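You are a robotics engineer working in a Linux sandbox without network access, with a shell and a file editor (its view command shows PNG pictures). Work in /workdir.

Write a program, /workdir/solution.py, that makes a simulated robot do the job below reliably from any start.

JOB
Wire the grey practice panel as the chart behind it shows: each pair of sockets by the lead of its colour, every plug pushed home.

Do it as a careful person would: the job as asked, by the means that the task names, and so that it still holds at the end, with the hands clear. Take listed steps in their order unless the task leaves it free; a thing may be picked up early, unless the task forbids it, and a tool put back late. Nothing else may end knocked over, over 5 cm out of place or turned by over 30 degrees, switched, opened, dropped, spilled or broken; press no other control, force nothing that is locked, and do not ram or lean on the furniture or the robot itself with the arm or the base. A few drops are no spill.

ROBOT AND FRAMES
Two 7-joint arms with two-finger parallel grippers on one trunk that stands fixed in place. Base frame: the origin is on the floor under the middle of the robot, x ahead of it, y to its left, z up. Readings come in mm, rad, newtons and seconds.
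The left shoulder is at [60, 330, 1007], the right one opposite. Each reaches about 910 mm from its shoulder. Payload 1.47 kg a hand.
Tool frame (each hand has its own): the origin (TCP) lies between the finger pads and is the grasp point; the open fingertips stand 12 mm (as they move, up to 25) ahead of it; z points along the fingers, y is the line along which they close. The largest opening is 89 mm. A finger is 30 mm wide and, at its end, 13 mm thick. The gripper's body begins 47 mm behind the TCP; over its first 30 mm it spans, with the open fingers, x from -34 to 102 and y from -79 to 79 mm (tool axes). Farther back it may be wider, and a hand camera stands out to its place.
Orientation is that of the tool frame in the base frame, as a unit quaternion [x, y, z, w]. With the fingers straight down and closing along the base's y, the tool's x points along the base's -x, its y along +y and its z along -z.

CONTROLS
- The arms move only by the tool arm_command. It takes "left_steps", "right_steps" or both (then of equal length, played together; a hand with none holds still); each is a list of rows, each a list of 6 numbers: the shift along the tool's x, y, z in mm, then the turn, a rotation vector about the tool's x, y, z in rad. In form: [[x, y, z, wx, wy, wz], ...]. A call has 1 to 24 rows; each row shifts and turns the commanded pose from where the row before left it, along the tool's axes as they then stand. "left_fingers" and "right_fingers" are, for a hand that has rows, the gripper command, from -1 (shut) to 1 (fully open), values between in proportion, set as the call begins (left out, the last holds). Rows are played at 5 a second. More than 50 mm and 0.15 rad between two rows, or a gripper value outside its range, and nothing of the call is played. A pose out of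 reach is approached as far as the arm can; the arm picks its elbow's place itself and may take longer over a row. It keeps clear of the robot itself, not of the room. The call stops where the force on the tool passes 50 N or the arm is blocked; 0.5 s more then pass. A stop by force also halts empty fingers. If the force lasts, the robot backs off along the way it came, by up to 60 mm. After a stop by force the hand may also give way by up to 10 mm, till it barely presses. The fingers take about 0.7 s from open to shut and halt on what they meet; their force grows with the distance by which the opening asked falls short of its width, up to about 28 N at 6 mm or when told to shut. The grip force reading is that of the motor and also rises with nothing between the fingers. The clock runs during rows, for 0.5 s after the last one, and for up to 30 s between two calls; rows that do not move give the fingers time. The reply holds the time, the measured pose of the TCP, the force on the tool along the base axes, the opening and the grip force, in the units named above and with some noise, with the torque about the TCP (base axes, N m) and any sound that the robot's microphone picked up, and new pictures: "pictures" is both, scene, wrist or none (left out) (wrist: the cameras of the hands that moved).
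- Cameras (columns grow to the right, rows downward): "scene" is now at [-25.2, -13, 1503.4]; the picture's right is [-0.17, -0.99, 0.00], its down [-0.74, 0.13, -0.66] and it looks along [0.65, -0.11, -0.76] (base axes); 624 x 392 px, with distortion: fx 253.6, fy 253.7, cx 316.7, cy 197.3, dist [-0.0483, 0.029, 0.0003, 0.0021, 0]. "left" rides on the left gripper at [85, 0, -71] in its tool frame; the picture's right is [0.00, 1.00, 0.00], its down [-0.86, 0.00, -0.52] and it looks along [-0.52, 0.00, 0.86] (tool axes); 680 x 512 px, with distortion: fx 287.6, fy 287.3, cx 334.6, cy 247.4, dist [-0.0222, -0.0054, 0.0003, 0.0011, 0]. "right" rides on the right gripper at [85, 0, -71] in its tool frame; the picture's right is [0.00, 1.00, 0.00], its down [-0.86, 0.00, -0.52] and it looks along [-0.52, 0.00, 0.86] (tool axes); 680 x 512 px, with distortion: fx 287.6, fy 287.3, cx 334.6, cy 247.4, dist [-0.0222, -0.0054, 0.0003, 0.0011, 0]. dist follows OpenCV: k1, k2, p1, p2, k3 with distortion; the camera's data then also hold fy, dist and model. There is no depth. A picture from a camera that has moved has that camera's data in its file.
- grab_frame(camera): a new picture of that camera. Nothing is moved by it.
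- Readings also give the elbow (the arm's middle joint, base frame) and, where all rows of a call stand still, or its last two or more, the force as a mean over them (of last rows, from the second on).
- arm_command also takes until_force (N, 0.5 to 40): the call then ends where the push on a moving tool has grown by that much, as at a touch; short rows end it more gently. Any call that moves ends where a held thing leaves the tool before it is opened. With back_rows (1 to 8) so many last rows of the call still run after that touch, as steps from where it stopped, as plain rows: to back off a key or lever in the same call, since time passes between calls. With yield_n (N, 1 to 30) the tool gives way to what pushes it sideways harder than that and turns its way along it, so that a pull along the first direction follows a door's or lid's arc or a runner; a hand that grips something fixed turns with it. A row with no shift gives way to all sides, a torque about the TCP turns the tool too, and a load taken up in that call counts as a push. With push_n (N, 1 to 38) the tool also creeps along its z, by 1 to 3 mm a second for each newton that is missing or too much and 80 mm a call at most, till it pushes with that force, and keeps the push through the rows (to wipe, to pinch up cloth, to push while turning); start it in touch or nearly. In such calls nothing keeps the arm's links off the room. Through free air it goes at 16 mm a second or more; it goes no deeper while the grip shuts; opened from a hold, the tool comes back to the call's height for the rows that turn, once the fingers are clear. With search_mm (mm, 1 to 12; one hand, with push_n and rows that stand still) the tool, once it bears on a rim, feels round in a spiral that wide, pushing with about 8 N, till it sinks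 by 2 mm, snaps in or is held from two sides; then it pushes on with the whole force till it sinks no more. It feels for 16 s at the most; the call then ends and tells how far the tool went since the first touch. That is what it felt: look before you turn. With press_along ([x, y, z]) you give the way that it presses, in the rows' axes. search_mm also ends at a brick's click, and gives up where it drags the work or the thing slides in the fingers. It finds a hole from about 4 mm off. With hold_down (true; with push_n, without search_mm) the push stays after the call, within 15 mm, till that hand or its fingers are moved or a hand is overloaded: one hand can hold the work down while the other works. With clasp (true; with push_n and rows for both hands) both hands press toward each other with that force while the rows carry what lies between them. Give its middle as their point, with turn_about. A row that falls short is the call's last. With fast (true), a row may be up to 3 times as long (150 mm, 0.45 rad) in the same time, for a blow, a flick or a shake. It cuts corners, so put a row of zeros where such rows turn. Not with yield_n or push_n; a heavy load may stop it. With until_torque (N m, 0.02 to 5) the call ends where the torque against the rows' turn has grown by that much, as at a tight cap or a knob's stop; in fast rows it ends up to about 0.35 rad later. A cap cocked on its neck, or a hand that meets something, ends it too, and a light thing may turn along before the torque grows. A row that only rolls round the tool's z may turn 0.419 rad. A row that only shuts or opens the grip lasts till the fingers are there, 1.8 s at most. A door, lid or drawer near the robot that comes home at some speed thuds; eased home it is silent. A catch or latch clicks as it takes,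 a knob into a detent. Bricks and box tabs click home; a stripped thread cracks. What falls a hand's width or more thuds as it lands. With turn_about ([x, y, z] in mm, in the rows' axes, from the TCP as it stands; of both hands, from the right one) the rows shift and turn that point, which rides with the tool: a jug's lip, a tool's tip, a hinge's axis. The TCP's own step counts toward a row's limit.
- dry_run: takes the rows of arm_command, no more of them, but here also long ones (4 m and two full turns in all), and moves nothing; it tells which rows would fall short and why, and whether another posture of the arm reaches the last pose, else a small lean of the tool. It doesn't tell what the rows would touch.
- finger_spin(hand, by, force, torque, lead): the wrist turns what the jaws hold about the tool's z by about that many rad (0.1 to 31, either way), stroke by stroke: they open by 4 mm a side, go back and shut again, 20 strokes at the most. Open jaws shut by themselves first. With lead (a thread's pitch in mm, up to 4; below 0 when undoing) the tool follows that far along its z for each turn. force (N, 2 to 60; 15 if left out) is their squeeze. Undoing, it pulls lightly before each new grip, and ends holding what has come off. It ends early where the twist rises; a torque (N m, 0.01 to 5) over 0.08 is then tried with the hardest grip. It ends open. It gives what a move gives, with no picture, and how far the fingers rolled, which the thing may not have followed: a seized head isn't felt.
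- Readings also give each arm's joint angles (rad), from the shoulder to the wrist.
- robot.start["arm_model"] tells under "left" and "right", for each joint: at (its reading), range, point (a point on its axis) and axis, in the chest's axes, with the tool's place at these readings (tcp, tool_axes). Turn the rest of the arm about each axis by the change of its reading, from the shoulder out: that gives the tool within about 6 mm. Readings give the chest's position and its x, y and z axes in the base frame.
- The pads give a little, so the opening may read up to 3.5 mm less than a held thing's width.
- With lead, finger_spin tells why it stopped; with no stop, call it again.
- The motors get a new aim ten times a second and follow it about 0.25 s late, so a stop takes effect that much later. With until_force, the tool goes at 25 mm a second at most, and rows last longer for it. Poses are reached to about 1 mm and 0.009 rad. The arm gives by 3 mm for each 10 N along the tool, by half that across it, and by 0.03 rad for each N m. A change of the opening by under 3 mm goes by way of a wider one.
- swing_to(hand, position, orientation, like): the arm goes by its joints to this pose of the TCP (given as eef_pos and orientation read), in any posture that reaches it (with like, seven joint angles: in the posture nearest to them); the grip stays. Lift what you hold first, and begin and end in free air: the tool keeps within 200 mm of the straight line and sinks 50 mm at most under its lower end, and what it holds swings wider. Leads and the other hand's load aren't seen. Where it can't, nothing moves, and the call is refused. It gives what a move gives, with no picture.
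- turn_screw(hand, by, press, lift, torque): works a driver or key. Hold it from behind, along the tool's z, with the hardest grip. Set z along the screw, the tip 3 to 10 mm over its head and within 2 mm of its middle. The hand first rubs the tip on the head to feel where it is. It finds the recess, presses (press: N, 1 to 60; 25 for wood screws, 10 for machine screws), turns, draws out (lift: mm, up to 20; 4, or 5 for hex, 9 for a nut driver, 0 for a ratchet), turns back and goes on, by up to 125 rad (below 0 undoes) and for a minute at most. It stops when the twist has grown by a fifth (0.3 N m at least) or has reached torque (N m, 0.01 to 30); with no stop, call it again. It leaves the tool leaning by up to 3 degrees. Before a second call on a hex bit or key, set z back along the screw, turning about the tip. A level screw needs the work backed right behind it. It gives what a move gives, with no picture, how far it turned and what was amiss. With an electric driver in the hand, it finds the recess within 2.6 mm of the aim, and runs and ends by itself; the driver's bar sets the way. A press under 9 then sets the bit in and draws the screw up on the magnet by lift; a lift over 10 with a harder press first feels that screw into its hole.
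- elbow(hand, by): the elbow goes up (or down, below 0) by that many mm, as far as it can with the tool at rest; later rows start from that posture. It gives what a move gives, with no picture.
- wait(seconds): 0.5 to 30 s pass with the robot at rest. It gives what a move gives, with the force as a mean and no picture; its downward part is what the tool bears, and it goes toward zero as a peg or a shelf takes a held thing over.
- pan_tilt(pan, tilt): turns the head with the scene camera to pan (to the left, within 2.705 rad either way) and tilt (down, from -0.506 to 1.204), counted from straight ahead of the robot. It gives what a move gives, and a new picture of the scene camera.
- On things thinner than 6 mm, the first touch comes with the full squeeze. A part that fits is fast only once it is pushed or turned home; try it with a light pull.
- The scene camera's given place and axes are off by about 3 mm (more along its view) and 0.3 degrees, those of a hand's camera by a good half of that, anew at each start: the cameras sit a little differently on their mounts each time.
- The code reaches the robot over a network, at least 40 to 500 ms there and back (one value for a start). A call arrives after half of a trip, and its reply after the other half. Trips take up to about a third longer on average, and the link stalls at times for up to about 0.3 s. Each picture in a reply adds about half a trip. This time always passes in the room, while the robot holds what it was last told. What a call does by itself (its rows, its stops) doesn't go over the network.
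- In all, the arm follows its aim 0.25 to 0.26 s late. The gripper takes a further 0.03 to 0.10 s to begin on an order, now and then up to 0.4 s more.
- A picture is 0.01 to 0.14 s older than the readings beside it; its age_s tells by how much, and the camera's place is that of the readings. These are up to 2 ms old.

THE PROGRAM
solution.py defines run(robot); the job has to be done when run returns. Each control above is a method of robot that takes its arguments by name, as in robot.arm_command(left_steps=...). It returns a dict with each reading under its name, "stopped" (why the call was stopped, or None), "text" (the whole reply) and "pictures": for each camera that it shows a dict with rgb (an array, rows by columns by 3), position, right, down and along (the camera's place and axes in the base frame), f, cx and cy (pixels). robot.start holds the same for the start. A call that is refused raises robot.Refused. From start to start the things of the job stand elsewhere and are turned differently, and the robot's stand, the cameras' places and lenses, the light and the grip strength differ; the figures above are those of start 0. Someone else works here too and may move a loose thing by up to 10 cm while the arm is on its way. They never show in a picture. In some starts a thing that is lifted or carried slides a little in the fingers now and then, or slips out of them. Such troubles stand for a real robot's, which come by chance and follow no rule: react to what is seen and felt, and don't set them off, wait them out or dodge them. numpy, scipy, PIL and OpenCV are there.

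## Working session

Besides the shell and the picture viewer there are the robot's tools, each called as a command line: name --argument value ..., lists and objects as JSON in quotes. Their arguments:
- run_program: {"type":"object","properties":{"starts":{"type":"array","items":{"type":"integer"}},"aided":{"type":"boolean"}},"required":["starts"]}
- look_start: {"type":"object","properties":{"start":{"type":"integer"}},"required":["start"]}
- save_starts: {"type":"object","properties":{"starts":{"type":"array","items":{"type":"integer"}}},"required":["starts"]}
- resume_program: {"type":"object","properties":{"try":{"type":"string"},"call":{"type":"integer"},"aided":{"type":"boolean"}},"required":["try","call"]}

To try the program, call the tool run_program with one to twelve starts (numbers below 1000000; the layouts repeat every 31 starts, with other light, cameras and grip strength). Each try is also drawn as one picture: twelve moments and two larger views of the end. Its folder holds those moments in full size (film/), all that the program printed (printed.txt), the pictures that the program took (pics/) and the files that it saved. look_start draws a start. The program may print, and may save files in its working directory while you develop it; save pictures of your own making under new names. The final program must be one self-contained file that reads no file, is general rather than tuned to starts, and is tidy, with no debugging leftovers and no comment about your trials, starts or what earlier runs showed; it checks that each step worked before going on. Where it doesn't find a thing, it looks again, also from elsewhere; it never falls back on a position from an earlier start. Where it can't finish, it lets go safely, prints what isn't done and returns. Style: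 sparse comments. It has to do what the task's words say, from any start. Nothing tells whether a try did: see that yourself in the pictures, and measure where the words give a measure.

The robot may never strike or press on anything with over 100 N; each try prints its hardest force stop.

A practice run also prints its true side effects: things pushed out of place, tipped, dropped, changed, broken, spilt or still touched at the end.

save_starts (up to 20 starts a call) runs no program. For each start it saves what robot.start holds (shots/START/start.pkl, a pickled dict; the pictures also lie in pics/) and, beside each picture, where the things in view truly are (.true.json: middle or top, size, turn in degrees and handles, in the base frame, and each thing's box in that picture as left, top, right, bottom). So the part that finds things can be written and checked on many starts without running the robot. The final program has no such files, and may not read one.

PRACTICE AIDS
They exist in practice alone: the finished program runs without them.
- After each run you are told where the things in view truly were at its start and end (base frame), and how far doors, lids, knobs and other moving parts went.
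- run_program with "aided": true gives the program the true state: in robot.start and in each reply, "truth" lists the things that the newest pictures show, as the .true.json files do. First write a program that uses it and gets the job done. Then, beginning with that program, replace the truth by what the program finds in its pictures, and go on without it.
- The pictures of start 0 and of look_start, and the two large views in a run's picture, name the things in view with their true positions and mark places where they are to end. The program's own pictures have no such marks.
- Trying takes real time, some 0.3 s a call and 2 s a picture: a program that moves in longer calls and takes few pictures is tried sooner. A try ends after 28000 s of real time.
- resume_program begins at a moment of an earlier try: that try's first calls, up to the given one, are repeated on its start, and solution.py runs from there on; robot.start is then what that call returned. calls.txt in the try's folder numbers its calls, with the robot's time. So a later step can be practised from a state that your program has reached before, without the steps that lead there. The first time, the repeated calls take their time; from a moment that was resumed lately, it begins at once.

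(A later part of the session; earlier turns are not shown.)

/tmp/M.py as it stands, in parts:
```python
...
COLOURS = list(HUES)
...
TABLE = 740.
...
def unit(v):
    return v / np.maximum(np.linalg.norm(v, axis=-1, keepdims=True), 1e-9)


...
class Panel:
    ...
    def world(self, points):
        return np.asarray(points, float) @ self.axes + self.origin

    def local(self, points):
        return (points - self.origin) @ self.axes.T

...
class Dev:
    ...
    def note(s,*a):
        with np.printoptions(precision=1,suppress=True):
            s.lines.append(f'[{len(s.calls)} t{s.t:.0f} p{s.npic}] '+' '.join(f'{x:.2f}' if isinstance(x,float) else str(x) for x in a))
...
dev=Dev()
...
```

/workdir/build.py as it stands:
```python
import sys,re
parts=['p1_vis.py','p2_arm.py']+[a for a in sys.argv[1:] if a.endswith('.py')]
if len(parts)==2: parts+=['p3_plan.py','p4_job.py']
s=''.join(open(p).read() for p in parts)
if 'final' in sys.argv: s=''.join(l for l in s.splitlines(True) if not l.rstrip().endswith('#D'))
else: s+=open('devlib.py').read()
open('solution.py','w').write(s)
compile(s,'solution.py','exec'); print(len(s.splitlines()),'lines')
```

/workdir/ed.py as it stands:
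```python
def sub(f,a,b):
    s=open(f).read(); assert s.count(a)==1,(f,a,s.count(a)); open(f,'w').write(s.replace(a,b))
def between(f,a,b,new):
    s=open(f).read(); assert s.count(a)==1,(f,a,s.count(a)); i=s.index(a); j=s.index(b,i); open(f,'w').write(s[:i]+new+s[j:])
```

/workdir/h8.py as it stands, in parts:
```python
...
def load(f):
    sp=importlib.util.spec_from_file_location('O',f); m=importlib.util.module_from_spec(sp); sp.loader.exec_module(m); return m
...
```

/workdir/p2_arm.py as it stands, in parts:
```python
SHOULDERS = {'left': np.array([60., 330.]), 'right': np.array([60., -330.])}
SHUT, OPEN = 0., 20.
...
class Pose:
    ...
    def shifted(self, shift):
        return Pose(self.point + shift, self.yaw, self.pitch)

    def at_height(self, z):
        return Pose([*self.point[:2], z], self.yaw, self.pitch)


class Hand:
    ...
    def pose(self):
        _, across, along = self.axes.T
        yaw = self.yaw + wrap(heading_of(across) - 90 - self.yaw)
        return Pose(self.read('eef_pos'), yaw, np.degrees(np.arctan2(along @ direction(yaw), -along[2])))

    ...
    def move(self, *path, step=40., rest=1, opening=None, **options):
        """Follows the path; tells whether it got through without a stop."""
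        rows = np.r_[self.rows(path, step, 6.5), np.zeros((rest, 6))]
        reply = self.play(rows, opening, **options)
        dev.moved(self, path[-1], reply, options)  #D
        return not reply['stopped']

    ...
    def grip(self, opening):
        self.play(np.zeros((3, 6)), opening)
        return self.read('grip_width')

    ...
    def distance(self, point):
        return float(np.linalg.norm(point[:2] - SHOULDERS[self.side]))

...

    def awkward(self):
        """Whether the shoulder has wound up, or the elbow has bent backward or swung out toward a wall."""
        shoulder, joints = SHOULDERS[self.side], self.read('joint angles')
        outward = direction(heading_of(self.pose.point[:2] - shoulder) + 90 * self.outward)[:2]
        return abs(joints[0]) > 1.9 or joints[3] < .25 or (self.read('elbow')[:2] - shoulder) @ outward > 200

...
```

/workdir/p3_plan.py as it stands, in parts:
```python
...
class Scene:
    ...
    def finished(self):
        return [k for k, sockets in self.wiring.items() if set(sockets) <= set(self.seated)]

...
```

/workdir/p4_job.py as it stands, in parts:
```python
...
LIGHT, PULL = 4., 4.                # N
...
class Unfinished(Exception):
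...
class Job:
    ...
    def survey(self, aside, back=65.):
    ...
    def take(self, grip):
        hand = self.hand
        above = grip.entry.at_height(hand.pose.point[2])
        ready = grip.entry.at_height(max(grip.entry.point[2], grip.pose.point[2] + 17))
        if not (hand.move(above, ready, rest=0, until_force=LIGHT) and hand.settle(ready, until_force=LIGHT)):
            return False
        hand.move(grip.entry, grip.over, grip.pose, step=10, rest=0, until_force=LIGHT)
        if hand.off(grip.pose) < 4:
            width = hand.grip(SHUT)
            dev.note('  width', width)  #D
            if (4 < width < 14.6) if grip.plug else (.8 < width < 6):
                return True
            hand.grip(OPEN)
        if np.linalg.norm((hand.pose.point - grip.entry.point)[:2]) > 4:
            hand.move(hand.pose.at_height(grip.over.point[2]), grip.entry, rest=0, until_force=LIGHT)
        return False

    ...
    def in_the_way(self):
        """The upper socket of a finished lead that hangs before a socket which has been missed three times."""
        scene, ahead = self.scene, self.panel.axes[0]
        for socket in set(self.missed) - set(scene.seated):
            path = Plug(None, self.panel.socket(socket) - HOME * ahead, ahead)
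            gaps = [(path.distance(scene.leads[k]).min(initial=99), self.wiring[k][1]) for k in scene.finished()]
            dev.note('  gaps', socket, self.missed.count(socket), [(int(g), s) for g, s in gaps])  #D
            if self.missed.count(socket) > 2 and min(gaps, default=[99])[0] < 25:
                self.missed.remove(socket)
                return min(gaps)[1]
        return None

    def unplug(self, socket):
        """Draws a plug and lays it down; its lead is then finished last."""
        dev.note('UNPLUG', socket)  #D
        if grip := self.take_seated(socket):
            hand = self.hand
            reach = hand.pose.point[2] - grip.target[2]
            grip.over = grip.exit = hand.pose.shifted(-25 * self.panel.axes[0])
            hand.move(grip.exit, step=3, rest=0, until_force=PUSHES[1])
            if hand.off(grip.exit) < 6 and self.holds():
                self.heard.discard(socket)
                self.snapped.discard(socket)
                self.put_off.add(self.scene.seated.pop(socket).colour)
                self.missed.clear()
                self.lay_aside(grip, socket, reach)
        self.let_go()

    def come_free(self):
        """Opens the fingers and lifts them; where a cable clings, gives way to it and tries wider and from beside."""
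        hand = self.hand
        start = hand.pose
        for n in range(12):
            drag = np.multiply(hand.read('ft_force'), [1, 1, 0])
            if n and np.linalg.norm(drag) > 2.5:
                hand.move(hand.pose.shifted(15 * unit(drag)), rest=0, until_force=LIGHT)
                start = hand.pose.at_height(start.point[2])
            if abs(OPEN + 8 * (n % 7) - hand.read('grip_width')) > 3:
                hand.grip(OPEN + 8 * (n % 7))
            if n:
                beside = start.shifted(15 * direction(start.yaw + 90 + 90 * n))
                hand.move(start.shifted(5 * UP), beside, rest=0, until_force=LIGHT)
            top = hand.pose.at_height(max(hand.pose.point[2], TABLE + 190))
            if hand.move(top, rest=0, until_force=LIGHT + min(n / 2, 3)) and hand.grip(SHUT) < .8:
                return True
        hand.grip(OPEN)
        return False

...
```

```bash
cd /workdir && cat > t37.py <<'E'
import sys,glob,pickle,numpy as np
np.set_printoptions(precision=2,suppress=True,linewidth=200)
out=[]
for b in sys.argv[1:]:
  for d in sorted(glob.glob(f'runs/{b}_start*')):
    calls,keep=pickle.load(open(d+'/log.pkl','rb'))
    P=np.array([k[3]['panel'] for k in keep if k[0]=='scene']); sh=np.linalg.norm(P[-1,:2]-P[0,:2])
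    if sh>3: print(d,'panel moved',P[-1]-P[0])
    for i,(n,k,r) in enumerate(calls):
        if n=='arm_command' and 'snap' in r['text'] and i+2<len(calls):
            s='left' if 'left_steps' in k else 'right'; a=calls[i+1][2]; c=calls[i+2][2]
            if s+'_eef_pos' not in a or s+'_eef_pos' not in c: continue
            p=np.array(a[s+'_eef_pos']); dist=np.linalg.norm(p[:2]-[60,330 if s=='left' else -330])
            ja,jc=np.array(a[s+'_joint angles']),np.array(c[s+'_joint angles'])
            out.append((dist,p[2],ja[3],jc[3],abs(jc[2]-ja[2]),np.linalg.norm((np.array(c[s+'_eef_pos'])-p)[:2]),d[5:],s,bool(c['stopped'])))
print(len(out))
for o in sorted(out,key=lambda o:o[2])[:40]: print('d%.0f z%.0f j4 %.2f->%.2f dj3 %.2f dev %.1f'%o[:6],*o[6:])
print('--')
for o in sorted(out,key=lambda o:-o[5])[:8]: print('d%.0f z%.0f j4 %.2f->%.2f dj3 %.2f dev %.1f'%o[:6],*o[6:])
E
python3 t37.py 020 021 023 024 025 027 028 029
```

```text
runs/023_start55 panel moved [-2.02 12.21  0.   -1.88]
runs/029_start74 panel moved [ -1.62 -10.24   0.     1.46]
655
d711 z856 j4 0.60->0.40 dj3 0.04 dev 0.8 024_start69 left False
d711 z857 j4 0.62->0.38 dj3 0.06 dev 2.7 024_start77 right False
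d711 z856 j4 0.64->0.48 dj3 0.00 dev 1.8 028_start60 right False
d706 z856 j4 0.73->0.42 dj3 0.62 dev 3.4 020_start55 right False
d707 z856 j4 0.75->0.47 dj3 0.04 dev 0.5 020_start57 right False
d703 z856 j4 0.77->0.32 dj3 0.05 dev 2.0 029_start43 left False
d705 z858 j4 0.78->0.76 dj3 0.15 dev 8.7 023_start55 right True
d705 z857 j4 0.78->0.38 dj3 0.04 dev 0.6 024_start74 left False
d703 z859 j4 0.79->0.33 dj3 0.07 dev 1.1 025_start79 right False
d705 z854 j4 0.80->0.78 dj3 0.48 dev 17.5 029_start74 left True
d709 z791 j4 0.80->0.40 dj3 0.02 dev 1.0 024_start72 left False
d711 z788 j4 0.81->0.43 dj3 0.02 dev 1.9 024_start66 left False
d703 z856 j4 0.83->0.52 dj3 0.02 dev 1.6 025_start83 right False
d699 z856 j4 0.83->0.48 dj3 0.04 dev 1.5 028_start53 right False
d697 z856 j4 0.85->0.65 dj3 0.01 dev 2.2 028_start47 right False
d697 z856 j4 0.86->0.57 dj3 0.03 dev 1.8 025_start81 left False
d696 z855 j4 0.86->0.68 dj3 0.01 dev 2.2 023_start47 right False
d698 z855 j4 0.86->0.56 dj3 0.02 dev 0.7 025_start85 left False
d707 z791 j4 0.87->0.39 dj3 0.16 dev 2.5 028_start53 left False
d696 z857 j4 0.87->0.60 dj3 0.02 dev 2.0 021_start47 right False
d697 z857 j4 0.87->0.59 dj3 0.02 dev 1.9 023_start62 right False
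d706 z794 j4 0.87->0.40 dj3 0.04 dev 1.9 025_start84 left False
d696 z856 j4 0.88->0.73 dj3 0.01 dev 4.1 024_start77 left False
d697 z857 j4 0.88->0.56 dj3 0.02 dev 2.5 027_start70 right False
d706 z788 j4 0.88->0.48 dj3 0.13 dev 3.4 020_start53 left False
d694 z857 j4 0.88->0.59 dj3 0.02 dev 2.4 020_start62 right False
d697 z855 j4 0.89->0.66 dj3 0.01 dev 0.9 025_start84 left False
d696 z856 j4 0.89->0.62 dj3 0.02 dev 0.8 027_start39 right False
d697 z856 j4 0.90->0.58 dj3 0.01 dev 0.9 020_start53 left False
d696 z861 j4 0.90->0.58 dj3 0.01 dev 2.9 023_start51 left False
d696 z856 j4 0.90->0.64 dj3 0.01 dev 1.4 028_start39 right False
d695 z856 j4 0.90->0.63 dj3 0.02 dev 1.1 027_start101 right False
d695 z856 j4 0.90->0.69 dj3 0.00 dev 1.2 020_start54 left False
d696 z853 j4 0.90->0.60 dj3 0.02 dev 2.3 024_start70 right False
d699 z790 j4 0.92->0.46 dj3 0.03 dev 1.0 024_start76 left False
d701 z790 j4 0.92->0.51 dj3 0.01 dev 2.3 025_start88 left False
d701 z790 j4 0.93->0.33 dj3 0.02 dev 1.9 020_start57 left False
d692 z856 j4 0.93->0.67 dj3 0.02 dev 2.6 024_start66 right False
d700 z789 j4 0.93->0.69 dj3 0.02 dev 4.9 024_start76 right False
d693 z854 j4 0.94->0.70 dj3 0.01 dev 1.2 025_start80 left False
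--
d705 z854 j4 0.80->0.78 dj3 0.48 dev 17.5 029_start74 left True
d705 z858 j4 0.78->0.76 dj3 0.15 dev 8.7 023_start55 right True
d700 z789 j4 0.93->0.69 dj3 0.02 dev 4.9 024_start76 right False
d547 z789 j4 1.89->1.75 dj3 0.16 dev 4.7 023_start32 right False
d595 z790 j4 1.68->1.52 dj3 0.08 dev 4.5 023_start34 right False
d587 z790 j4 1.67->1.54 dj3 0.13 dev 4.2 023_start62 right False
d607 z788 j4 1.62->1.49 dj3 0.04 dev 4.2 020_start62 right False
d602 z789 j4 1.65->1.51 dj3 0.06 dev 4.1 028_start61 left False
```

```bash
cd /workdir && python3 - <<'E'
from ed import sub,between
between('p4_job.py','''            top = hand.pose.at_height''','''                return True
        hand.grip(OPEN)''','''            if hand.move(*hand.way_up(), rest=0, until_force=LIGHT + min(n / 2, 3)) and hand.grip(SHUT) < .8:
''')
sub('p2_arm.py','''    def awkward(self):''','''    def way_up(self):
        """Straight up past the plugs, then on without stretching the arm further."""
        clear, top = (self.pose.at_height(max(self.pose.point[2], TABLE + z)) for z in (138, 190))
        inward = unit(np.r_[SHOULDERS[self.side] - top.point[:2], 0])
        return clear, top.shifted(inward * max(self.distance(top.point) - 675, 0))

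    def awkward(self):''')
E
cat > x_hook.py <<'E'


_q=Job.queue
def _queue(self):
    fin=[k for k in self.scene.finished() if k not in getattr(self,'_h',[])]
    if fin:
        self._h=[*getattr(self,'_h',[]),*fin]
        pts=self.scene.leads[fin[0]]; q=self.panel.local(pts); tip=q[q[:,0].argmin()]
        if tip[0]<-65:
          for opening in (OPEN-7,):
            hand=self.hand; P=lambda x,z:Pose(self.panel.world([x,tip[1],z]),self.panel.heading)
            dev.note('HOOK',COLOURS[fin[0]],tip)
            hand.move(P(tip[0]+30,190),opening=opening)
            hand.move(P(tip[0]+30,max(tip[2]+10,27)),until_force=4)
            hand.move(P(tip[0]-60,max(tip[2]+10,27)),until_force=4.5)
            hand.move(hand.pose.at_height(766),until_force=4)
            dev.note('FREE',self.come_free())
            self.survey(0)
        if len(self._h)>=3: raise Unfinished('test over')
    return _q(self)
Job.queue=_queue
E
python3 build.py p3_plan.py p4_job.py x_hook.py
```

```text
1707 lines
```

run_program --starts '[43,47,55,58]' --aided true

```text
start 43: the program ran to its end; ended at 776 s after 304 calls; force stops 0; side effects: none; picture: runs/030_start43/film.png
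truly, at the start (base frame, mm): blue lead middle [440.0, 26.0, 743.0]; blue plug middle [536.0, 53.0, 746.0], turned -84.0 degrees; blue plug middle [539.0, 18.0, 746.0], turned -84.0 degrees; red lead middle [420.0, -75.0, 743.0]; red plug middle [508.0, -27.0, 746.0], turned -71.0 degrees; red plug middle [519.0, -60.0, 746.0], turned -71.0 degrees; yellow lead middle [475.0, -132.0, 743.0]; yellow plug middle [575.0, -120.0, 746.0], turned -93.0 degrees; yellow plug middle [573.0, -155.0, 746.0], turned -93.0 degrees; orange lead middle [545.0, -282.0, 743.0]; orange plug middle [632.0, -292.0, 746.0], turned -87.0 degrees; orange plug middle [634.0, -327.0, 746.0], turned -87.0 degrees; green lead middle [455.0, -335.0, 743.0]; green plug middle [550.0, -302.0, 746.0], turned -81.0 degrees; green plug middle [555.0, -337.0, 746.0], turned -81.0 degrees; brass spacer middle [428.0, 215.0, 749.0], turned -90.0 degrees
truly, at the end (base frame, mm): blue lead middle [579.0, -161.0, 775.0]; blue plug middle [685.0, -147.0, 836.0], turned -89.0 degrees; blue plug middle [622.0, -214.0, 770.0], turned -89.0 degrees; red lead middle [568.0, -41.0, 805.0]; red plug middle [684.0, -81.0, 836.0], turned 91.0 degrees; red plug middle [617.0, 50.0, 770.0], turned -89.0 degrees; yellow lead middle [580.0, -132.0, 791.0]; yellow plug middle [618.0, -17.0, 770.0], turned -88.0 degrees; yellow plug middle [686.0, -213.0, 836.0], turned -90.0 degrees; orange lead middle [545.0, -281.0, 743.0]; orange plug middle [631.0, -292.0, 747.0], turned -90.0 degrees; orange plug middle [635.0, -328.0, 747.0], turned -88.0 degrees; green lead middle [455.0, -335.0, 743.0]; green plug middle [550.0, -302.0, 747.0], turned -81.0 degrees; green plug middle [555.0, -337.0, 746.0], turned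 -81.0 degrees; camera foot middle [468.0, 385.0, 773.0], turned -90.0 degrees
Stopped: test over. Not done: orange in lower socket 4, orange in upper socket 1, green in lower socket 3, green in upper socket 2.

start 47: the program ran to its end; ended at 708 s after 290 calls; force stops 0; side effects: none; picture: runs/030_start47/film.png
truly, at the start (base frame, mm): blue lead middle [384.0, 240.0, 743.0]; blue plug middle [477.0, 277.0, 746.0], turned -78.0 degrees; blue plug middle [484.0, 242.0, 746.0], turned -78.0 degrees; red lead middle [389.0, 162.0, 743.0]; red plug middle [488.0, 178.0, 746.0], turned -91.0 degrees; red plug middle [487.0, 143.0, 746.0], turned -91.0 degrees; yellow lead middle [392.0, 59.0, 743.0]; yellow plug middle [487.0, 91.0, 746.0], turned -82.0 degrees; yellow plug middle [492.0, 56.0, 746.0], turned -82.0 degrees; orange lead middle [367.0, -2.0, 743.0]; orange plug middle [466.0, 11.0, 746.0], turned -92.0 degrees; orange plug middle [465.0, -24.0, 746.0], turned -92.0 degrees; green lead middle [433.0, -178.0, 743.0]; green plug middle [505.0, -109.0, 746.0], turned -56.0 degrees; green plug middle [525.0, -138.0, 746.0], turned -56.0 degrees; brass spacer middle [378.0, 415.0, 749.0], turned -90.0 degrees
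truly, at the end (base frame, mm): blue lead middle [384.0, 240.0, 743.0]; blue plug middle [477.0, 277.0, 747.0], turned -78.0 degrees; blue plug middle [484.0, 242.0, 747.0], turned -78.0 degrees; red lead middle [514.0, 142.0, 779.0]; red plug middle [565.0, 230.0, 770.0], turned -94.0 degrees; red plug middle [621.0, 93.0, 836.0], turned -94.0 degrees; yellow lead middle [522.0, 49.0, 784.0]; yellow plug middle [611.0, -38.0, 836.0], turned 86.0 degrees; yellow plug middle [561.0, 164.0, 770.0], turned -94.0 degrees; orange lead middle [521.0, 143.0, 790.0]; orange plug middle [631.0, 225.0, 836.0], turned -94.0 degrees; orange plug middle [552.0, 32.0, 770.0], turned -94.0 degrees; green lead middle [433.0, -178.0, 743.0]; green plug middle [505.0, -109.0, 746.0], turned -56.0 degrees; green plug middle [525.0, -138.0, 746.0], turned -56.0 degrees; brass spacer middle [378.0, 415.0, 749.0], turned -90.0 degrees
Stopped: test over. Not done: green in lower socket 3, green in upper socket 2, blue in lower socket 5, blue in upper socket 4.

start 55: the program ran to its end; ended at 704 s after 270 calls; force stops 0; side effects: none; picture: runs/030_start55/film.png
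truly, at the start (base frame, mm): blue lead middle [420.0, 338.0, 743.0]; blue plug middle [516.0, 309.0, 746.0], turned -117.0 degrees; blue plug middle [500.0, 278.0, 746.0], turned -117.0 degrees; red lead middle [411.0, 205.0, 743.0]; red plug middle [510.0, 187.0, 746.0], turned -110.0 degrees; red plug middle [497.0, 155.0, 746.0], turned -110.0 degrees; yellow lead middle [412.0, 89.0, 743.0]; yellow plug middle [512.0, 100.0, 746.0], turned -94.0 degrees; yellow plug middle [509.0, 65.0, 746.0], turned -94.0 degrees; orange lead middle [402.0, 16.0, 743.0]; orange plug middle [501.0, 27.0, 746.0], turned -94.0 degrees; orange plug middle [499.0, -8.0, 746.0], turned -94.0 degrees; green lead middle [524.0, -181.0, 743.0]; green plug middle [616.0, -140.0, 746.0], turned -76.0 degrees; green plug middle [624.0, -174.0, 746.0], turned -76.0 degrees; brass spacer middle [378.0, 415.0, 749.0], turned -90.0 degrees
truly, at the end (base frame, mm): blue lead middle [420.0, 338.0, 743.0]; blue plug middle [516.0, 309.0, 746.0], turned -117.0 degrees; blue plug middle [500.0, 278.0, 746.0], turned -117.0 degrees; red lead middle [524.0, 126.0, 803.0]; red plug middle [573.0, 220.0, 770.0], turned -90.0 degrees; red plug middle [636.0, 87.0, 836.0], turned -91.0 degrees; yellow lead middle [534.0, 39.0, 791.0]; yellow plug middle [635.0, -45.0, 836.0], turned 89.0 degrees; yellow plug middle [572.0, 154.0, 770.0], turned -91.0 degrees; orange lead middle [531.0, 137.0, 795.0]; orange plug middle [638.0, 219.0, 836.0], turned -90.0 degrees; orange plug middle [571.0, 23.0, 770.0], turned -92.0 degrees; green lead middle [524.0, -181.0, 743.0]; green plug middle [616.0, -140.0, 746.0], turned -76.0 degrees; green plug middle [624.0, -174.0, 746.0], turned -76.0 degrees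; brass spacer middle [378.0, 415.0, 749.0], turned -90.0 degrees
Stopped: test over. Not done: green in lower socket 3, green in upper socket 2, blue in lower socket 5, blue in upper socket 4.

start 58: the program ran to its end; ended at 751 s after 275 calls; force stops 0; side effects: none; picture: runs/030_start58/film.png
truly, at the start (base frame, mm): blue lead middle [437.0, 79.0, 743.0]; blue plug middle [524.0, 126.0, 746.0], turned -71.0 degrees; blue plug middle [535.0, 93.0, 746.0], turned -71.0 degrees; red lead middle [401.0, -76.0, 743.0]; red plug middle [486.0, -22.0, 746.0], turned -67.0 degrees; red plug middle [499.0, -55.0, 746.0], turned -67.0 degrees; yellow lead middle [397.0, -136.0, 743.0]; yellow plug middle [491.0, -101.0, 746.0], turned -79.0 degrees; yellow plug middle [497.0, -135.0, 746.0], turned -79.0 degrees; orange lead middle [356.0, -191.0, 743.0]; orange plug middle [455.0, -182.0, 746.0], turned -95.0 degrees; orange plug middle [452.0, -217.0, 746.0], turned -95.0 degrees; green lead middle [479.0, -361.0, 743.0]; green plug middle [578.0, -342.0, 746.0], turned -89.0 degrees; green plug middle [578.0, -377.0, 746.0], turned -89.0 degrees; brass spacer middle [378.0, 215.0, 749.0], turned -90.0 degrees
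truly, at the end (base frame, mm): blue lead middle [437.0, 79.0, 743.0]; blue plug middle [524.0, 126.0, 746.0], turned -71.0 degrees; blue plug middle [535.0, 93.0, 746.0], turned -71.0 degrees; red lead middle [512.0, -80.0, 797.0]; red plug middle [623.0, -131.0, 836.0], turned 85.0 degrees; red plug middle [569.0, 6.0, 770.0], turned -95.0 degrees; yellow lead middle [514.0, -170.0, 791.0]; yellow plug middle [564.0, -60.0, 770.0], turned -95.0 degrees; yellow plug middle [612.0, -262.0, 836.0], turned -95.0 degrees; orange lead middle [522.0, -78.0, 810.0]; orange plug middle [553.0, -191.0, 770.0], turned -95.0 degrees; orange plug middle [634.0, 0.0, 836.0], turned 86.0 degrees; green lead middle [479.0, -361.0, 743.0]; green plug middle [578.0, -342.0, 746.0], turned -89.0 degrees; green plug middle [578.0, -377.0, 746.0], turned -89.0 degrees; camera foot middle [418.0, 385.0, 773.0], turned -90.0 degrees
Stopped: test over. Not done: green in lower socket 3, green in upper socket 2, blue in lower socket 5, blue in upper socket 4.
```

```bash
cd /workdir; python3 sm.py 030; for s in 43 47 55 58; do awk '/HOOK/{f=1;n=0} f{n++; if(n==1||n>3)print} /FREE/{f=0}' runs/030_start$s/notes.txt | sed -e "s/{'until_force': \([0-9.]*\)}/uf\1/" -e 's/stopped in row \([0-9]*\).*/STOP r\1/' -e 's/  */ /g' | cut -c1-140; echo; done
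```

```text
start43 t776  bL bU~p@18 bU(U) rL yL(U) rU yU CRASH |  socket 1, green in lower socket 3, green in upper socket 2.
start47 t708  rL rU yL yU oL oU PA01@49 CRASH | er socket 2, blue in lower socket 5, blue in upper socket 4.
start55 t704  yL yU rL(U) rU oL oU CRASH | er socket 2, blue in lower socket 5, blue in upper socket 4.
start58 t751  yL yU rL rU oL oU CRASH | er socket 2, blue in lower socket 5, blue in upper socket 4.
[116 t293 p27] HOOK blue [-102.5 -78.6 7.5]
[119 t306 p27] mv r [ 472.3 -163.1 767. ] 1 err [73.9 1.2 9.7] 0.1 F [-0.4 0.6 1.9] w 13.10 uf4.5 STOP r1
[120 t307 p27] mv r [ 546.2 -161.9 766. ] 1 err [ 1. 0.3 10.4] -0.0 F [-0.8 0.5 1. ] w 13.00 uf4 STOP r1
[122 t316 p27] mv r [ 547.3 -161.6 930. ] 1 err [-0.1 -0.8 0.5] 0.0 F [ 0.2 -0.4 -0.4] w 19.80 uf4.0 
[123 t317 p27] FREE True
[239 t615 p51] HOOK red [-106.6 31.4 76.7]
[242 t627 p51] mv r [466. -52.7 826.7] 1 err [74.5 1. 0.6] 0.1 F [ 2.8 -0.4 -0.3] w 12.80 uf4.5 STOP r1
[243 t630 p51] mv r [540.5 -51.7 766. ] 1 err [ 3. -0.4 14.5] -0.0 F [2.4 0. 1.7] w 12.80 uf4 STOP r2
[245 t635 p51] mv r [543.4 -51.7 930. ] 1 err [ 2.1 -1.8 -75.1] -0.3 F [ 0.6 1.2 -2.1] w 19.50 uf4.0 STOP r3
[247 t640 p51] mv r [528.5 -52.4 780.5] 1 err [14.4 0.1 16.7] 0.1 F [2.3 0.1 1.2] w 27.50 uf4.0 STOP r2
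[248 t644 p51] mv r [542.9 -52.3 930. ] 1 err [ -0.9 0.9 -62.5] -0.1 F [ 2. 1.8 -2.3] w 27.40 uf4.5 STOP r3
[249 t646 p51] mv r [553.1 -41.4 867.5] 1 err [-0.6 -0.7 -0.2] -0.1 F [-0.4 0. -1. ] w 27.60 uf4.0 
[251 t652 p51] mv r [552.8 -57.1 780.5] 1 err [1.7 1.4 0.2] 0.0 F [1.5 2.7 0.7] w 35.50 uf4.0 
[252 t658 p51] mv r [554.5 -55.7 930. ] 1 err [-1.2 -0.5 -1.8] 0.1 F [-0.4 -0.4 -0.4] w 35.50 uf5.0 
[253 t660 p51] FREE True
[286 t729 p59] HOOK yellow [-74.1 -43. 24.2]
[289 t742 p59] mv r [ 499.9 -126. 774.2] 1 err [65.2 0.5 1.1] 0.2 F [ 3.2 -0.6 1.1] w 12.50 uf4.5 STOP r2
[290 t743 p59] mv r [ 565.1 -125.5 766. ] 1 err [ 1. -0.1 -0.3] 0.1 F [ 4.4 -0.3 1.7] w 12.50 uf4 
[292 t749 p59] mv r [ 567.3 -125.6 930. ] 1 err [ -2.1 1.5 -109.8] -0.1 F [ 0.5 0.5 -0.3] w 19.40 uf4.0 STOP r2
[294 t753 p59] mv r [ 551.1 -126. 765.7] 1 err [16.1 -1.1 5. ] -0.0 F [2.4 0.2 0.8] w 27.70 uf4.0 STOP r3
[295 t760 p59] mv r [ 567.2 -127.1 930. ] 1 err [-0.8 -0.9 0.7] 0.0 F [-0.3 0.5 0.4] w 27.70 uf4.5 
[296 t762 p59] FREE True

[92 t213 p23] HOOK red [-101.7 39.6 12.3]
[95 t226 p23] mv r [410.1 146.5 767. ] -4 err [73. -6.3 2.8] 0.1 F [1.9 0.3 1.8] w 12.90 uf4.5 STOP r1
[96 t227 p23] mv r [483.1 140.2 766. ] -4 err [ 0.6 -0.4 0.2] -0.1 F [ 3.4 -0.1 1.4] w 12.90 uf4 
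[98 t234 p23] mv r [483.6 140.3 930. ] -4 err [ 0.9 2.1 -56.8] 0.0 F [ 2.5 1.9 -1.6] w 19.20 uf4.0 STOP r4
[99 t236 p23] mv r [496.4 151.5 873.2] -4 err [-1.5 -1. -0.6] -0.0 F [-0.1 -0.4 -0.1] w 19.40 uf4.0 
[101 t243 p23] mv r [479.9 151.5 766.2] -4 err [ 6.6 -0.6 4.4] -0.2 F [2.2 0.5 1.8] w 27.70 uf4.0 STOP r4
[102 t250 p23] mv r [486.5 150.9 930. ] -4 err [-1.2 -1.2 -1.2] -0.0 F [-0.2 -0.1 -0.6] w 27.70 uf4.5 
[103 t251 p23] FREE True
[175 t422 p36] HOOK yellow [-81.2 -42.2 65.5]
[178 t433 p36] mv r [425.1 63.7 815.5] -4 err [69.1 -7.4 0.3] -0.0 F [ 2.5 -1.2 0.4] w 13.20 uf4.5 STOP r2
[179 t436 p36] mv r [494.2 56.3 766. ] -4 err [ 4.1 -1. 13.3] 0.1 F [ 3. -0.7 1.6] w 13.20 uf4 STOP r2
[181 t441 p36] mv r [497.9 56.3 930. ] -4 err [ 0.7 1.8 -79.4] -0.1 F [ 1.5 1.4 -0.7] w 19.00 uf4.0 STOP r3
[183 t446 p36] mv r [483.3 56.3 779.3] -4 err [14.9 -2.5 13.2] -0.0 F [ 2.1 -1.4 0.7] w 28.50 uf4.0 STOP r3
[184 t450 p36] mv r [498.2 53.8 930. ] -4 err [ -0.8 2. -69. ] -0.1 F [ 1. 2.2 -2.2] w 27.90 uf4.5 STOP r3
[186 t455 p36] mv r [497.3 40.3 779.3] -4 err [ 3.2 11.1 13.4] -0.0 F [ 1.9 -0.9 1.7] w 36.00 uf4.0 STOP r3
[187 t462 p36] mv r [500.5 51.4 930. ] -4 err [-0.2 1.4 -1.5] -0.2 F [ 0.1 -0.8 0.4] w 35.30 uf5.0 
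[188 t463 p36] FREE True
[275 t668 p52] HOOK orange [-84.5 14.6 61.8]
[278 t682 p52] mv l [425.9 120.6 811.8] -4 err [ 1.5 0.4 -0. ] 0.0 F [-0.5 -0.2 -0.3] w 12.60 uf4.5 
[279 t685 p52] mv l [427.4 121. 766. ] -4 err [-1. 0. -0.7] 0.0 F [ 0. -0.5 0. ] w 12.60 uf4 
[281 t694 p52] mv l [426.3 121. 930. ] -4 err [ 0.9 -0.1 0.6] 0.0 F [ 0.1 -0.2 -0.6] w 20.00 uf4.0 
[282 t695 p52] FREE True

[88 t212 p23] HOOK yellow [-76.3 -38.8 72.6]
[91 t224 p23] mv r [449. 49.8 822.6] -1 err [64.2 -2.3 0.3] 0.1 F [ 2.8 -1.1 0.3] w 12.80 uf4.5 STOP r2
[92 t227 p23] mv r [513.2 47.5 766. ] -0 err [2.2 1.5 9.4] 0.1 F [ 2.8 -1.9 3. ] w 12.80 uf4 STOP r3
[94 t233 p23] mv r [515.2 48.8 930. ] -0 err [ 0.7 1. -80.6] -0.1 F [ 2.2 1.3 -2.1] w 19.90 uf4.0 STOP r3
[95 t234 p23] mv r [528.8 57.4 849.4] -0 err [-1.4 -0.7 -1.2] 0.1 F [-0.3 0.7 0.3] w 19.90 uf4.0 
[97 t240 p23] mv r [512.4 56.8 775.4] -0 err [0.8 0. 1.2] -0.0 F [ 2.6 -0.4 0. ] w 27.90 uf4.0 
[98 t242 p23] mv r [513.2 56.8 930. ] -0 err [ -0.3 1.3 -132.8] -0.2 F [ 4. 2.2 -1.7] w 27.90 uf4.5 STOP r1
[99 t243 p23] mv r [526. 65.3 797.2] -1 err [-0.5 -2. 0.4] 0.1 F [ 0.6 -0.4 0. ] w 27.90 uf4.0 
[101 t246 p23] mv r [525.4 48.3 775.4] -0 err [-0.2 1.7 1.2] 0.0 F [-0.6 1.5 3.2] w 36.20 uf4.0 
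[102 t249 p23] mv r [525.2 50. 930. ] -0 err [ 1.3 -0.6 -111.8] 0.1 F [ 3.1 0.7 -2.1] w 35.90 uf5.0 STOP r2
[103 t250 p23] mv r [541.1 52.7 818.2] -0 err [-0.5 -0.8 -0.1] -0.1 F [1. 0.5 0.4] w 36.00 uf4.0 
[105 t255 p23] mv r [555.6 51.8 775.4] -0 err [-0.2 0. 0.2] -0.0 F [-0.4 0.4 0.1] w 44.00 uf4.0 
[106 t261 p23] mv r [555.4 51.8 930. ] -0 err [-1.2 0.7 -0.1] 0.0 F [0.1 0.2 0. ] w 44.00 uf5.5 
[107 t263 p23] FREE True
[174 t445 p36] HOOK red [-107.6 41.1 23.6]
[177 t458 p36] mv r [418. 130.6 773.6] -0 err [77.4 -1.8 0.4] -0.3 F [ 2.7 -0.1 0.9] w 12.40 uf4.5 STOP r1
[178 t459 p36] mv r [495.4 128.8 766. ] -1 err [1.2 1.3 0.1] 0.0 F [2.8 0.3 2.3] w 12.40 uf4 
[180 t466 p36] mv r [496.2 130.1 930. ] -1 err [ 0.2 1.6 -57.5] -0.0 F [ 1.4 1.2 -1.8] w 19.50 uf4.0 STOP r4
[182 t472 p36] mv r [481.6 130.3 766.1] -1 err [15.9 -0.5 7.7] -0.0 F [3.3 0.6 2.1] w 28.30 uf4.0 STOP r4
[183 t479 p36] mv r [497.5 129.8 930. ] -1 err [ 0.3 -0.5 -0.8] 0.0 F [-0.3 0.8 0.6] w 28.30 uf4.5 
[184 t481 p36] FREE True
[248 t647 p49] HOOK orange [-86.1 42.5 46.2]
[251 t659 p49] mv l [439.3 130.7 796.2] -1 err [72.8 0.7 2. ] -0.2 F [2.1 2. 0.3] w 12.90 uf4.5 STOP r1
[252 t662 p49] mv l [512.1 131.4 766. ] -1 err [ 2.4 -0.8 3.6] -0.1 F [2.9 0.9 2.1] w 12.90 uf4 STOP r2
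[254 t666 p49] mv l [514. 129.7 930. ] -1 err [ 0.5 0.9 -99.2] -0.0 F [ 1.8 1. -1.3] w 20.10 uf4.0 STOP r2
[256 t671 p49] mv l [499.5 130.9 769.6] -1 err [16.2 -1. 19.5] 0.1 F [ 2.6 -0.3 1.5] w 27.60 uf4.0 STOP r2
[257 t676 p49] mv l [515.7 129.9 930. ] -1 err [ 0.1 2.4 -44.9] 0.2 F [ 3.6 1.7 -1.6] w 28.00 uf4.5 STOP r4
[258 t677 p49] mv l [529.4 138.7 885.1] -1 err [-1.6 -1.3 -0.1] -0.1 F [0.9 0.2 0.2] w 28.00 uf4.0 
[260 t684 p49] mv l [527.6 122.4 769.6] -1 err [ 0. 14. 20.1] 0.0 F [-1.3 1.2 2.5] w 35.70 uf4.0 STOP r3
[261 t690 p49] mv l [527.6 136.4 930. ] -1 err [ 0.3 1.4 -1.6] -0.0 F [ 0. -0.2 0.4] w 35.70 uf5.0 
[262 t691 p49] FREE True

[90 t239 p23] HOOK yellow [-78.2 -41.8 31. ]
[93 t254 p23] mv r [ 429.9 -155.1 781. ] -5 err [66.6 -5.6 2. ] -0.1 F [ 2.5 -0.9 1.4] w 12.80 uf4.5 STOP r2
[94 t256 p23] mv r [ 496.5 -160.7 766. ] -5 err [ 3.6 -0.3 4.4] -0.0 F [ 2.6 -0.9 1.1] w 12.80 uf4 STOP r2
[96 t262 p23] mv r [ 499.6 -160.8 930. ] -5 err [ 0.3 0.3 -85.1] 0.0 F [ 1.8 1. -2.4] w 19.40 uf4.0 STOP r3
[98 t267 p23] mv r [ 485.2 -159.7 770.4] -5 err [16.5 -0.8 17.6] 0.2 F [ 3.7 -1.3 1.6] w 27.30 uf4.0 STOP r2
[99 t273 p23] mv r [ 501.7 -160.5 930. ] -5 err [-2.6 -0.1 0.7] -0.1 F [ 0.9 -0.5 0.4] w 27.30 uf4.5 
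[100 t275 p23] FREE True
[164 t449 p36] HOOK red [-109.5 37.1 60.2]
[167 t462 p36] mv r [406. -73.1 810.2] -5 err [73.3 -8.7 0.8] -0.1 F [ 2.9 -0.2 0.5] w 12.70 uf4.5 STOP r1
[168 t464 p36] mv r [479.3 -81.8 766. ] -5 err [ 3.3 -1.4 17.1] 0.0 F [ 3.1 -1.3 1.3] w 12.70 uf4 STOP r2
[170 t469 p36] mv r [482.7 -82.5 930. ] -5 err [ -0.2 0.7 -86.9] -0.1 F [ 0.8 1.5 -1.3] w 19.70 uf4.0 STOP r3
[172 t474 p36] mv r [467.7 -81.9 783.1] -5 err [16.8 -0. 8.3] 0.1 F [2.4 0.2 1.3] w 27.00 uf4.0 STOP r3
[173 t478 p36] mv r [484.5 -81.9 930. ] -5 err [ 0.4 -0.5 -88.8] -0.1 F [ 1.5 1.3 -1.8] w 27.00 uf4.5 STOP r3
[175 t482 p36] mv r [481.3 -98.1 783.1] -5 err [ 3.7 15.2 23.1] 0.1 F [2.4 0.9 1.6] w 36.00 uf4.0 STOP r2
[176 t485 p36] mv r [485. -82.9 930. ] -5 err [ -1.2 1.5 -89.4] -0.2 F [ 0.9 1.3 -1. ] w 35.60 uf5.0 STOP r2
[178 t489 p36] mv r [497.5 -84.5 783.1] -5 err [-12.6 0.6 17.5] 0.7 F [ 3.8 -0.9 0.9] w 43.70 uf4.0 STOP r2
[179 t493 p36] mv r [484.9 -83.9 930. ] -4 err [ -2.1 2.3 -73.8] -0.2 F [ 2.1 2.7 -2. ] w 42.80 uf5.5 STOP r2
[180 t494 p36] mv r [492. -69.8 856.2] -5 err [-0.5 -2.6 -0.2] -0.0 F [-0.7 0. 0.1] w 43.60 uf4.0 
[182 t500 p36] mv r [492.7 -57.4 783.1] -5 err [ 0.5 0.7 -1.2] 0.0 F [ 0. -0.5 1. ] w 51.50 uf4.0 
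[183 t507 p36] mv r [493.2 -56.7 930. ] -5 err [ 0.1 -0.2 1.6] -0.0 F [-0.4 0.9 -0.5] w 51.50 uf6.0 
[184 t509 p36] FREE True
[253 t692 p49] HOOK orange [-77.9 40.3 86.5]
[256 t703 p49] mv r [437.9 -72. 836.5] -5 err [65.9 -6.1 3. ] -0.4 F [3. 0.3 0. ] w 13.20 uf4.5 STOP r2
[257 t706 p49] mv r [503.8 -78.1 766. ] -5 err [ 0.9 1.1 30. ] 0.0 F [3. 1.3 2.2] w 13.20 uf4 STOP r2
[259 t712 p49] mv r [504. -78. 930.] -5 err [ -0.8 -1.2 -70.1] 0.2 F [ 1.9 -2.3 -1.8] w 19.80 uf4.0 STOP r3
[260 t714 p49] mv r [512.8 -90.8 859.9] -5 err [-2.3 2.5 0.2] 0.0 F [0.8 0.3 0.1] w 19.80 uf4.0 
[262 t719 p49] mv r [495.6 -87. 796. ] -5 err [ 1.9 -1.8 0.5] -0.1 F [2.7 1. 1.1] w 28.10 uf4.0 
[263 t723 p49] mv r [497.5 -88.8 930. ] -5 err [ 1. -1.6 -72.4] 0.1 F [ 1.4 -1.8 -1.4] w 27.50 uf4.5 STOP r3
[265 t728 p49] mv r [ 509.2 -103.2 796. ] -5 err [-1.9 2.7 0.4] -0.1 F [0.1 0.5 0.2] w 35.50 uf4.0 
[266 t734 p49] mv r [ 507.3 -100.5 930. ] -5 err [-0.8 -0.6 1.5] 0.1 F [-0.4 0. -0.1] w 35.50 uf5.0 
[267 t736 p49] FREE True
```

```bash
cd /workdir && python3 - <<'E'
from ed import sub,between
sub('p4_job.py','np.linalg.norm(drag) > 2.5','np.linalg.norm(drag) > 1.5')
sub('p4_job.py','''                self.missed.remove(socket)
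''','')
sub('p4_job.py','''                self.missed.clear()
''','')
sub('p4_job.py','''        dev.note('UNPLUG', socket)  #D
''','''        dev.note('UNPLUG', socket)  #D
        self.missed.clear()
''')
E
python3 build.py final && cp solution.py final031.py && diff final026.py solution.py; awk 'length>120' solution.py; grep -n -i -e 'dev\.' -e truth -e 'open(' -e pickle solution.py; python3 -m pyflakes solution.py 2>&1 | head
```

```text
1626 lines
482,483c482,484
<     colour = rgb[core].mean((0, 1))
<     strength = rgb @ unit(colour - colour.mean()) / (rgb.mean(-1) + 6)
---
>     tint = rgb - rgb.mean(-1, keepdims=True)
>     own = unit(tint[core].mean((0, 1)))
>     strength = tint @ own / (rgb.mean(-1) + 6)
484a486,489
> 
>     # A cable of a like colour may cross before it.
>     off_hue = np.degrees(np.arccos(np.clip(unit(tint) @ own, -1, 1)))
>     inside *= np.clip((15 - off_hue) / 6, along[:, None] < 12, 1)
789a795,800
>     def way_up(self):
>         """Straight up past the plugs, then on without stretching the arm further."""
>         clear, top = (self.pose.at_height(max(self.pose.point[2], TABLE + z)) for z in (138, 190))
>         inward = unit(np.r_[SHOULDERS[self.side] - top.point[:2], 0])
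>         return clear, top.shifted(inward * max(self.distance(top.point) - 675, 0))
> 
908a920,928
>     def finished(self):
>         return [k for k, sockets in self.wiring.items() if set(sockets) <= set(self.seated)]
> 
>     def fenced(self, point):
>         """Whether a place lies within a finished loop, which a lead lifted there would take along."""
>         loops = np.concatenate([self.leads[k] for k in self.finished()] + [np.zeros((0, 3))])
>         ahead, aside, _ = self.panel.axes @ (loops - point).T
>         return np.sum((ahead < -10) & (np.abs(aside) < 6)) > 5
> 
1071c1091,1093
<     low = near.shifted(-9 * UP * beneath[best])
---
>     across = soft[(np.abs(soft[:, 0] - 20) < 25) & (np.abs(soft[:, 1]) < 8) & (soft[:, 2] > TABLE + 20), 2]
>     dip = np.clip(near.point[2] - REACH + BARREL + 5 - across.min(initial=np.inf), 9, 17)
>     low = near.shifted(-dip * UP * beneath[best])
1155,1156c1177,1178
<         self.heard, self.snapped, self.unchecked = set(), set(), set()
<         self.pushed, self.shifted, self.stuck, self.failures = [], [], [], []
---
>         self.heard, self.snapped, self.unchecked, self.put_off = set(), set(), set(), set()
>         self.pushed, self.shifted, self.stuck, self.missed, self.failures = [], [], [], [], []
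1242c1264
<         """The leads yet to be wired, in order; one that is begun is finished first."""
---
>         """The leads yet to be wired, in order; one that is begun is finished first, unless it was in the way."""
1245c1267,1268
<         return [*begun, *best_order(self.scene, untouched)]
---
>         order = [*begun, *best_order(self.scene, untouched)]
>         return [k for k in order if k not in self.put_off] or order
1267c1290
<         cost += .2 * self.shifted.count(socket) * (not direct)
---
>         cost += .2 * self.shifted.count(socket) * (not direct) + 2 * self.scene.fenced(grip.exit.point)
1318a1342,1345
>             if hindrance := self.in_the_way():
>                 self.unplug(hindrance)
>                 self.survey(0)
>                 continue
1418c1445
<             if np.linalg.norm((here.point - grip.exit.point)[:2]) > 30 and here.point[2] > height - 45:
---
>             if np.linalg.norm((here.point - grip.exit.point)[:2]) > 6 and here.point[2] > height - 45:
1455a1483
>         self.missed.append(socket)
1520,1521c1548,1549
<     def push_again(self, socket):
<         """Takes a plug that stands in its socket once more and pushes it home."""
---
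>     def take_seated(self, socket):
>         """Takes hold of a plug that stands in its socket; gives the grip, or None."""
1527,1528c1555,1559
<         if self.take(grip):
<             self.push(socket, hand.pose, self.seat(socket), PUSHES[min(self.pushed.count(socket), 2)])
---
>         return grip if self.take(grip) else None
> 
>     def push_again(self, socket):
>         if self.take_seated(socket):
>             self.push(socket, self.hand.pose, self.seat(socket), PUSHES[min(self.pushed.count(socket), 2)])
1531a1563,1587
>     def in_the_way(self):
>         """The upper socket of a finished lead that hangs before a socket which has been missed three times."""
>         scene, ahead = self.scene, self.panel.axes[0]
>         for socket in set(self.missed) - set(scene.seated):
>             path = Plug(None, self.panel.socket(socket) - HOME * ahead, ahead)
>             gaps = [(path.distance(scene.leads[k]).min(initial=99), self.wiring[k][1]) for k in scene.finished()]
>             if self.missed.count(socket) > 2 and min(gaps, default=[99])[0] < 25:
>                 return min(gaps)[1]
>         return None
> 
>     def unplug(self, socket):
>         """Draws a plug and lays it down; its lead is then finished last."""
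>         self.missed.clear()
>         if grip := self.take_seated(socket):
>             hand = self.hand
>             reach = hand.pose.point[2] - grip.target[2]
>             grip.over = grip.exit = hand.pose.shifted(-25 * self.panel.axes[0])
>             hand.move(grip.exit, step=3, rest=0, until_force=PUSHES[1])
>             if hand.off(grip.exit) < 6 and self.holds():
>                 self.heard.discard(socket)
>                 self.snapped.discard(socket)
>                 self.put_off.add(self.scene.seated.pop(socket).colour)
>                 self.lay_aside(grip, socket, reach)
>         self.let_go()
> 
1533c1589
<         """Opens the fingers and lifts them; where a cable clings, tries again wider and from beside."""
---
>         """Opens the fingers and lifts them; where a cable clings, gives way to it and tries wider and from beside."""
1536,1538c1592,1598
<         for n in range(7):
<             if hand.read('grip_width') < OPEN + 8 * n - 3:
<                 hand.grip(OPEN + 8 * n)
---
>         for n in range(12):
>             drag = np.multiply(hand.read('ft_force'), [1, 1, 0])
>             if n and np.linalg.norm(drag) > 1.5:
>                 hand.move(hand.pose.shifted(15 * unit(drag)), rest=0, until_force=LIGHT)
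>                 start = hand.pose.at_height(start.point[2])
>             if abs(OPEN + 8 * (n % 7) - hand.read('grip_width')) > 3:
>                 hand.grip(OPEN + 8 * (n % 7))
1542,1543c1602
<             top = hand.pose.at_height(max(hand.pose.point[2], TABLE + 190))
<             if hand.move(top, rest=0, until_force=LIGHT + n / 2) and hand.grip(SHUT) < .8:
---
>             if hand.move(*hand.way_up(), rest=0, until_force=LIGHT + min(n / 2, 3)) and hand.grip(SHUT) < .8:
python3.13: No module named pyflakes
```

```bash
cd /workdir && cmp solution.py final031.py && wc -l solution.py && ls && grep -n -i -E "truth|open\(|pickle|debug|#D" solution.py | head
```

```text
1626 solution.py
bl.py
build.py
crop.py
devlib.py
dv.py
e1.py
e2.py
e3.py
e4.py
e5.py
e6.py
e7.py
ed.py
el.py
final026.py
final031.py
fk.py
fl.py
geo.py
h6.py
h7.py
h8.py
h9.py
holds.py
hv.py
hv2.py
hv3.py
hv4.py
hv5.py
jt.py
land.py
lay.py
lib0.py
mont.py
mp.py
nt.sh
old012
old014
old016
old019
old022
old025
old026
p1_vis.py
p2_arm.py
p3_plan.py
p4_job.py
pics
pv.py
rp.py
runs
shots
sm.py
sol016.py
solution.py
sp.py
start0
t1.py
t10.py
t11.py
t12.py
t13.py
t14.py
t15.py
t16.py
t17.py
t18.py
t19.py
t2.py
t20.py
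t21.py
t22.py
t23.py
t24.py
t25.py
t26.py
t27.py
t28.py
t29.py
t3.py
t30.py
t31.py
t32.py
t33.py
t34.py
t35.py
t36.py
t37.py
t4.py
t5.py
t6.py
t7.py
t8.py
t9.py
tile.py
v
x_force.py
x_hook.py
x_test.py
x_test2.py
x_un.py
```

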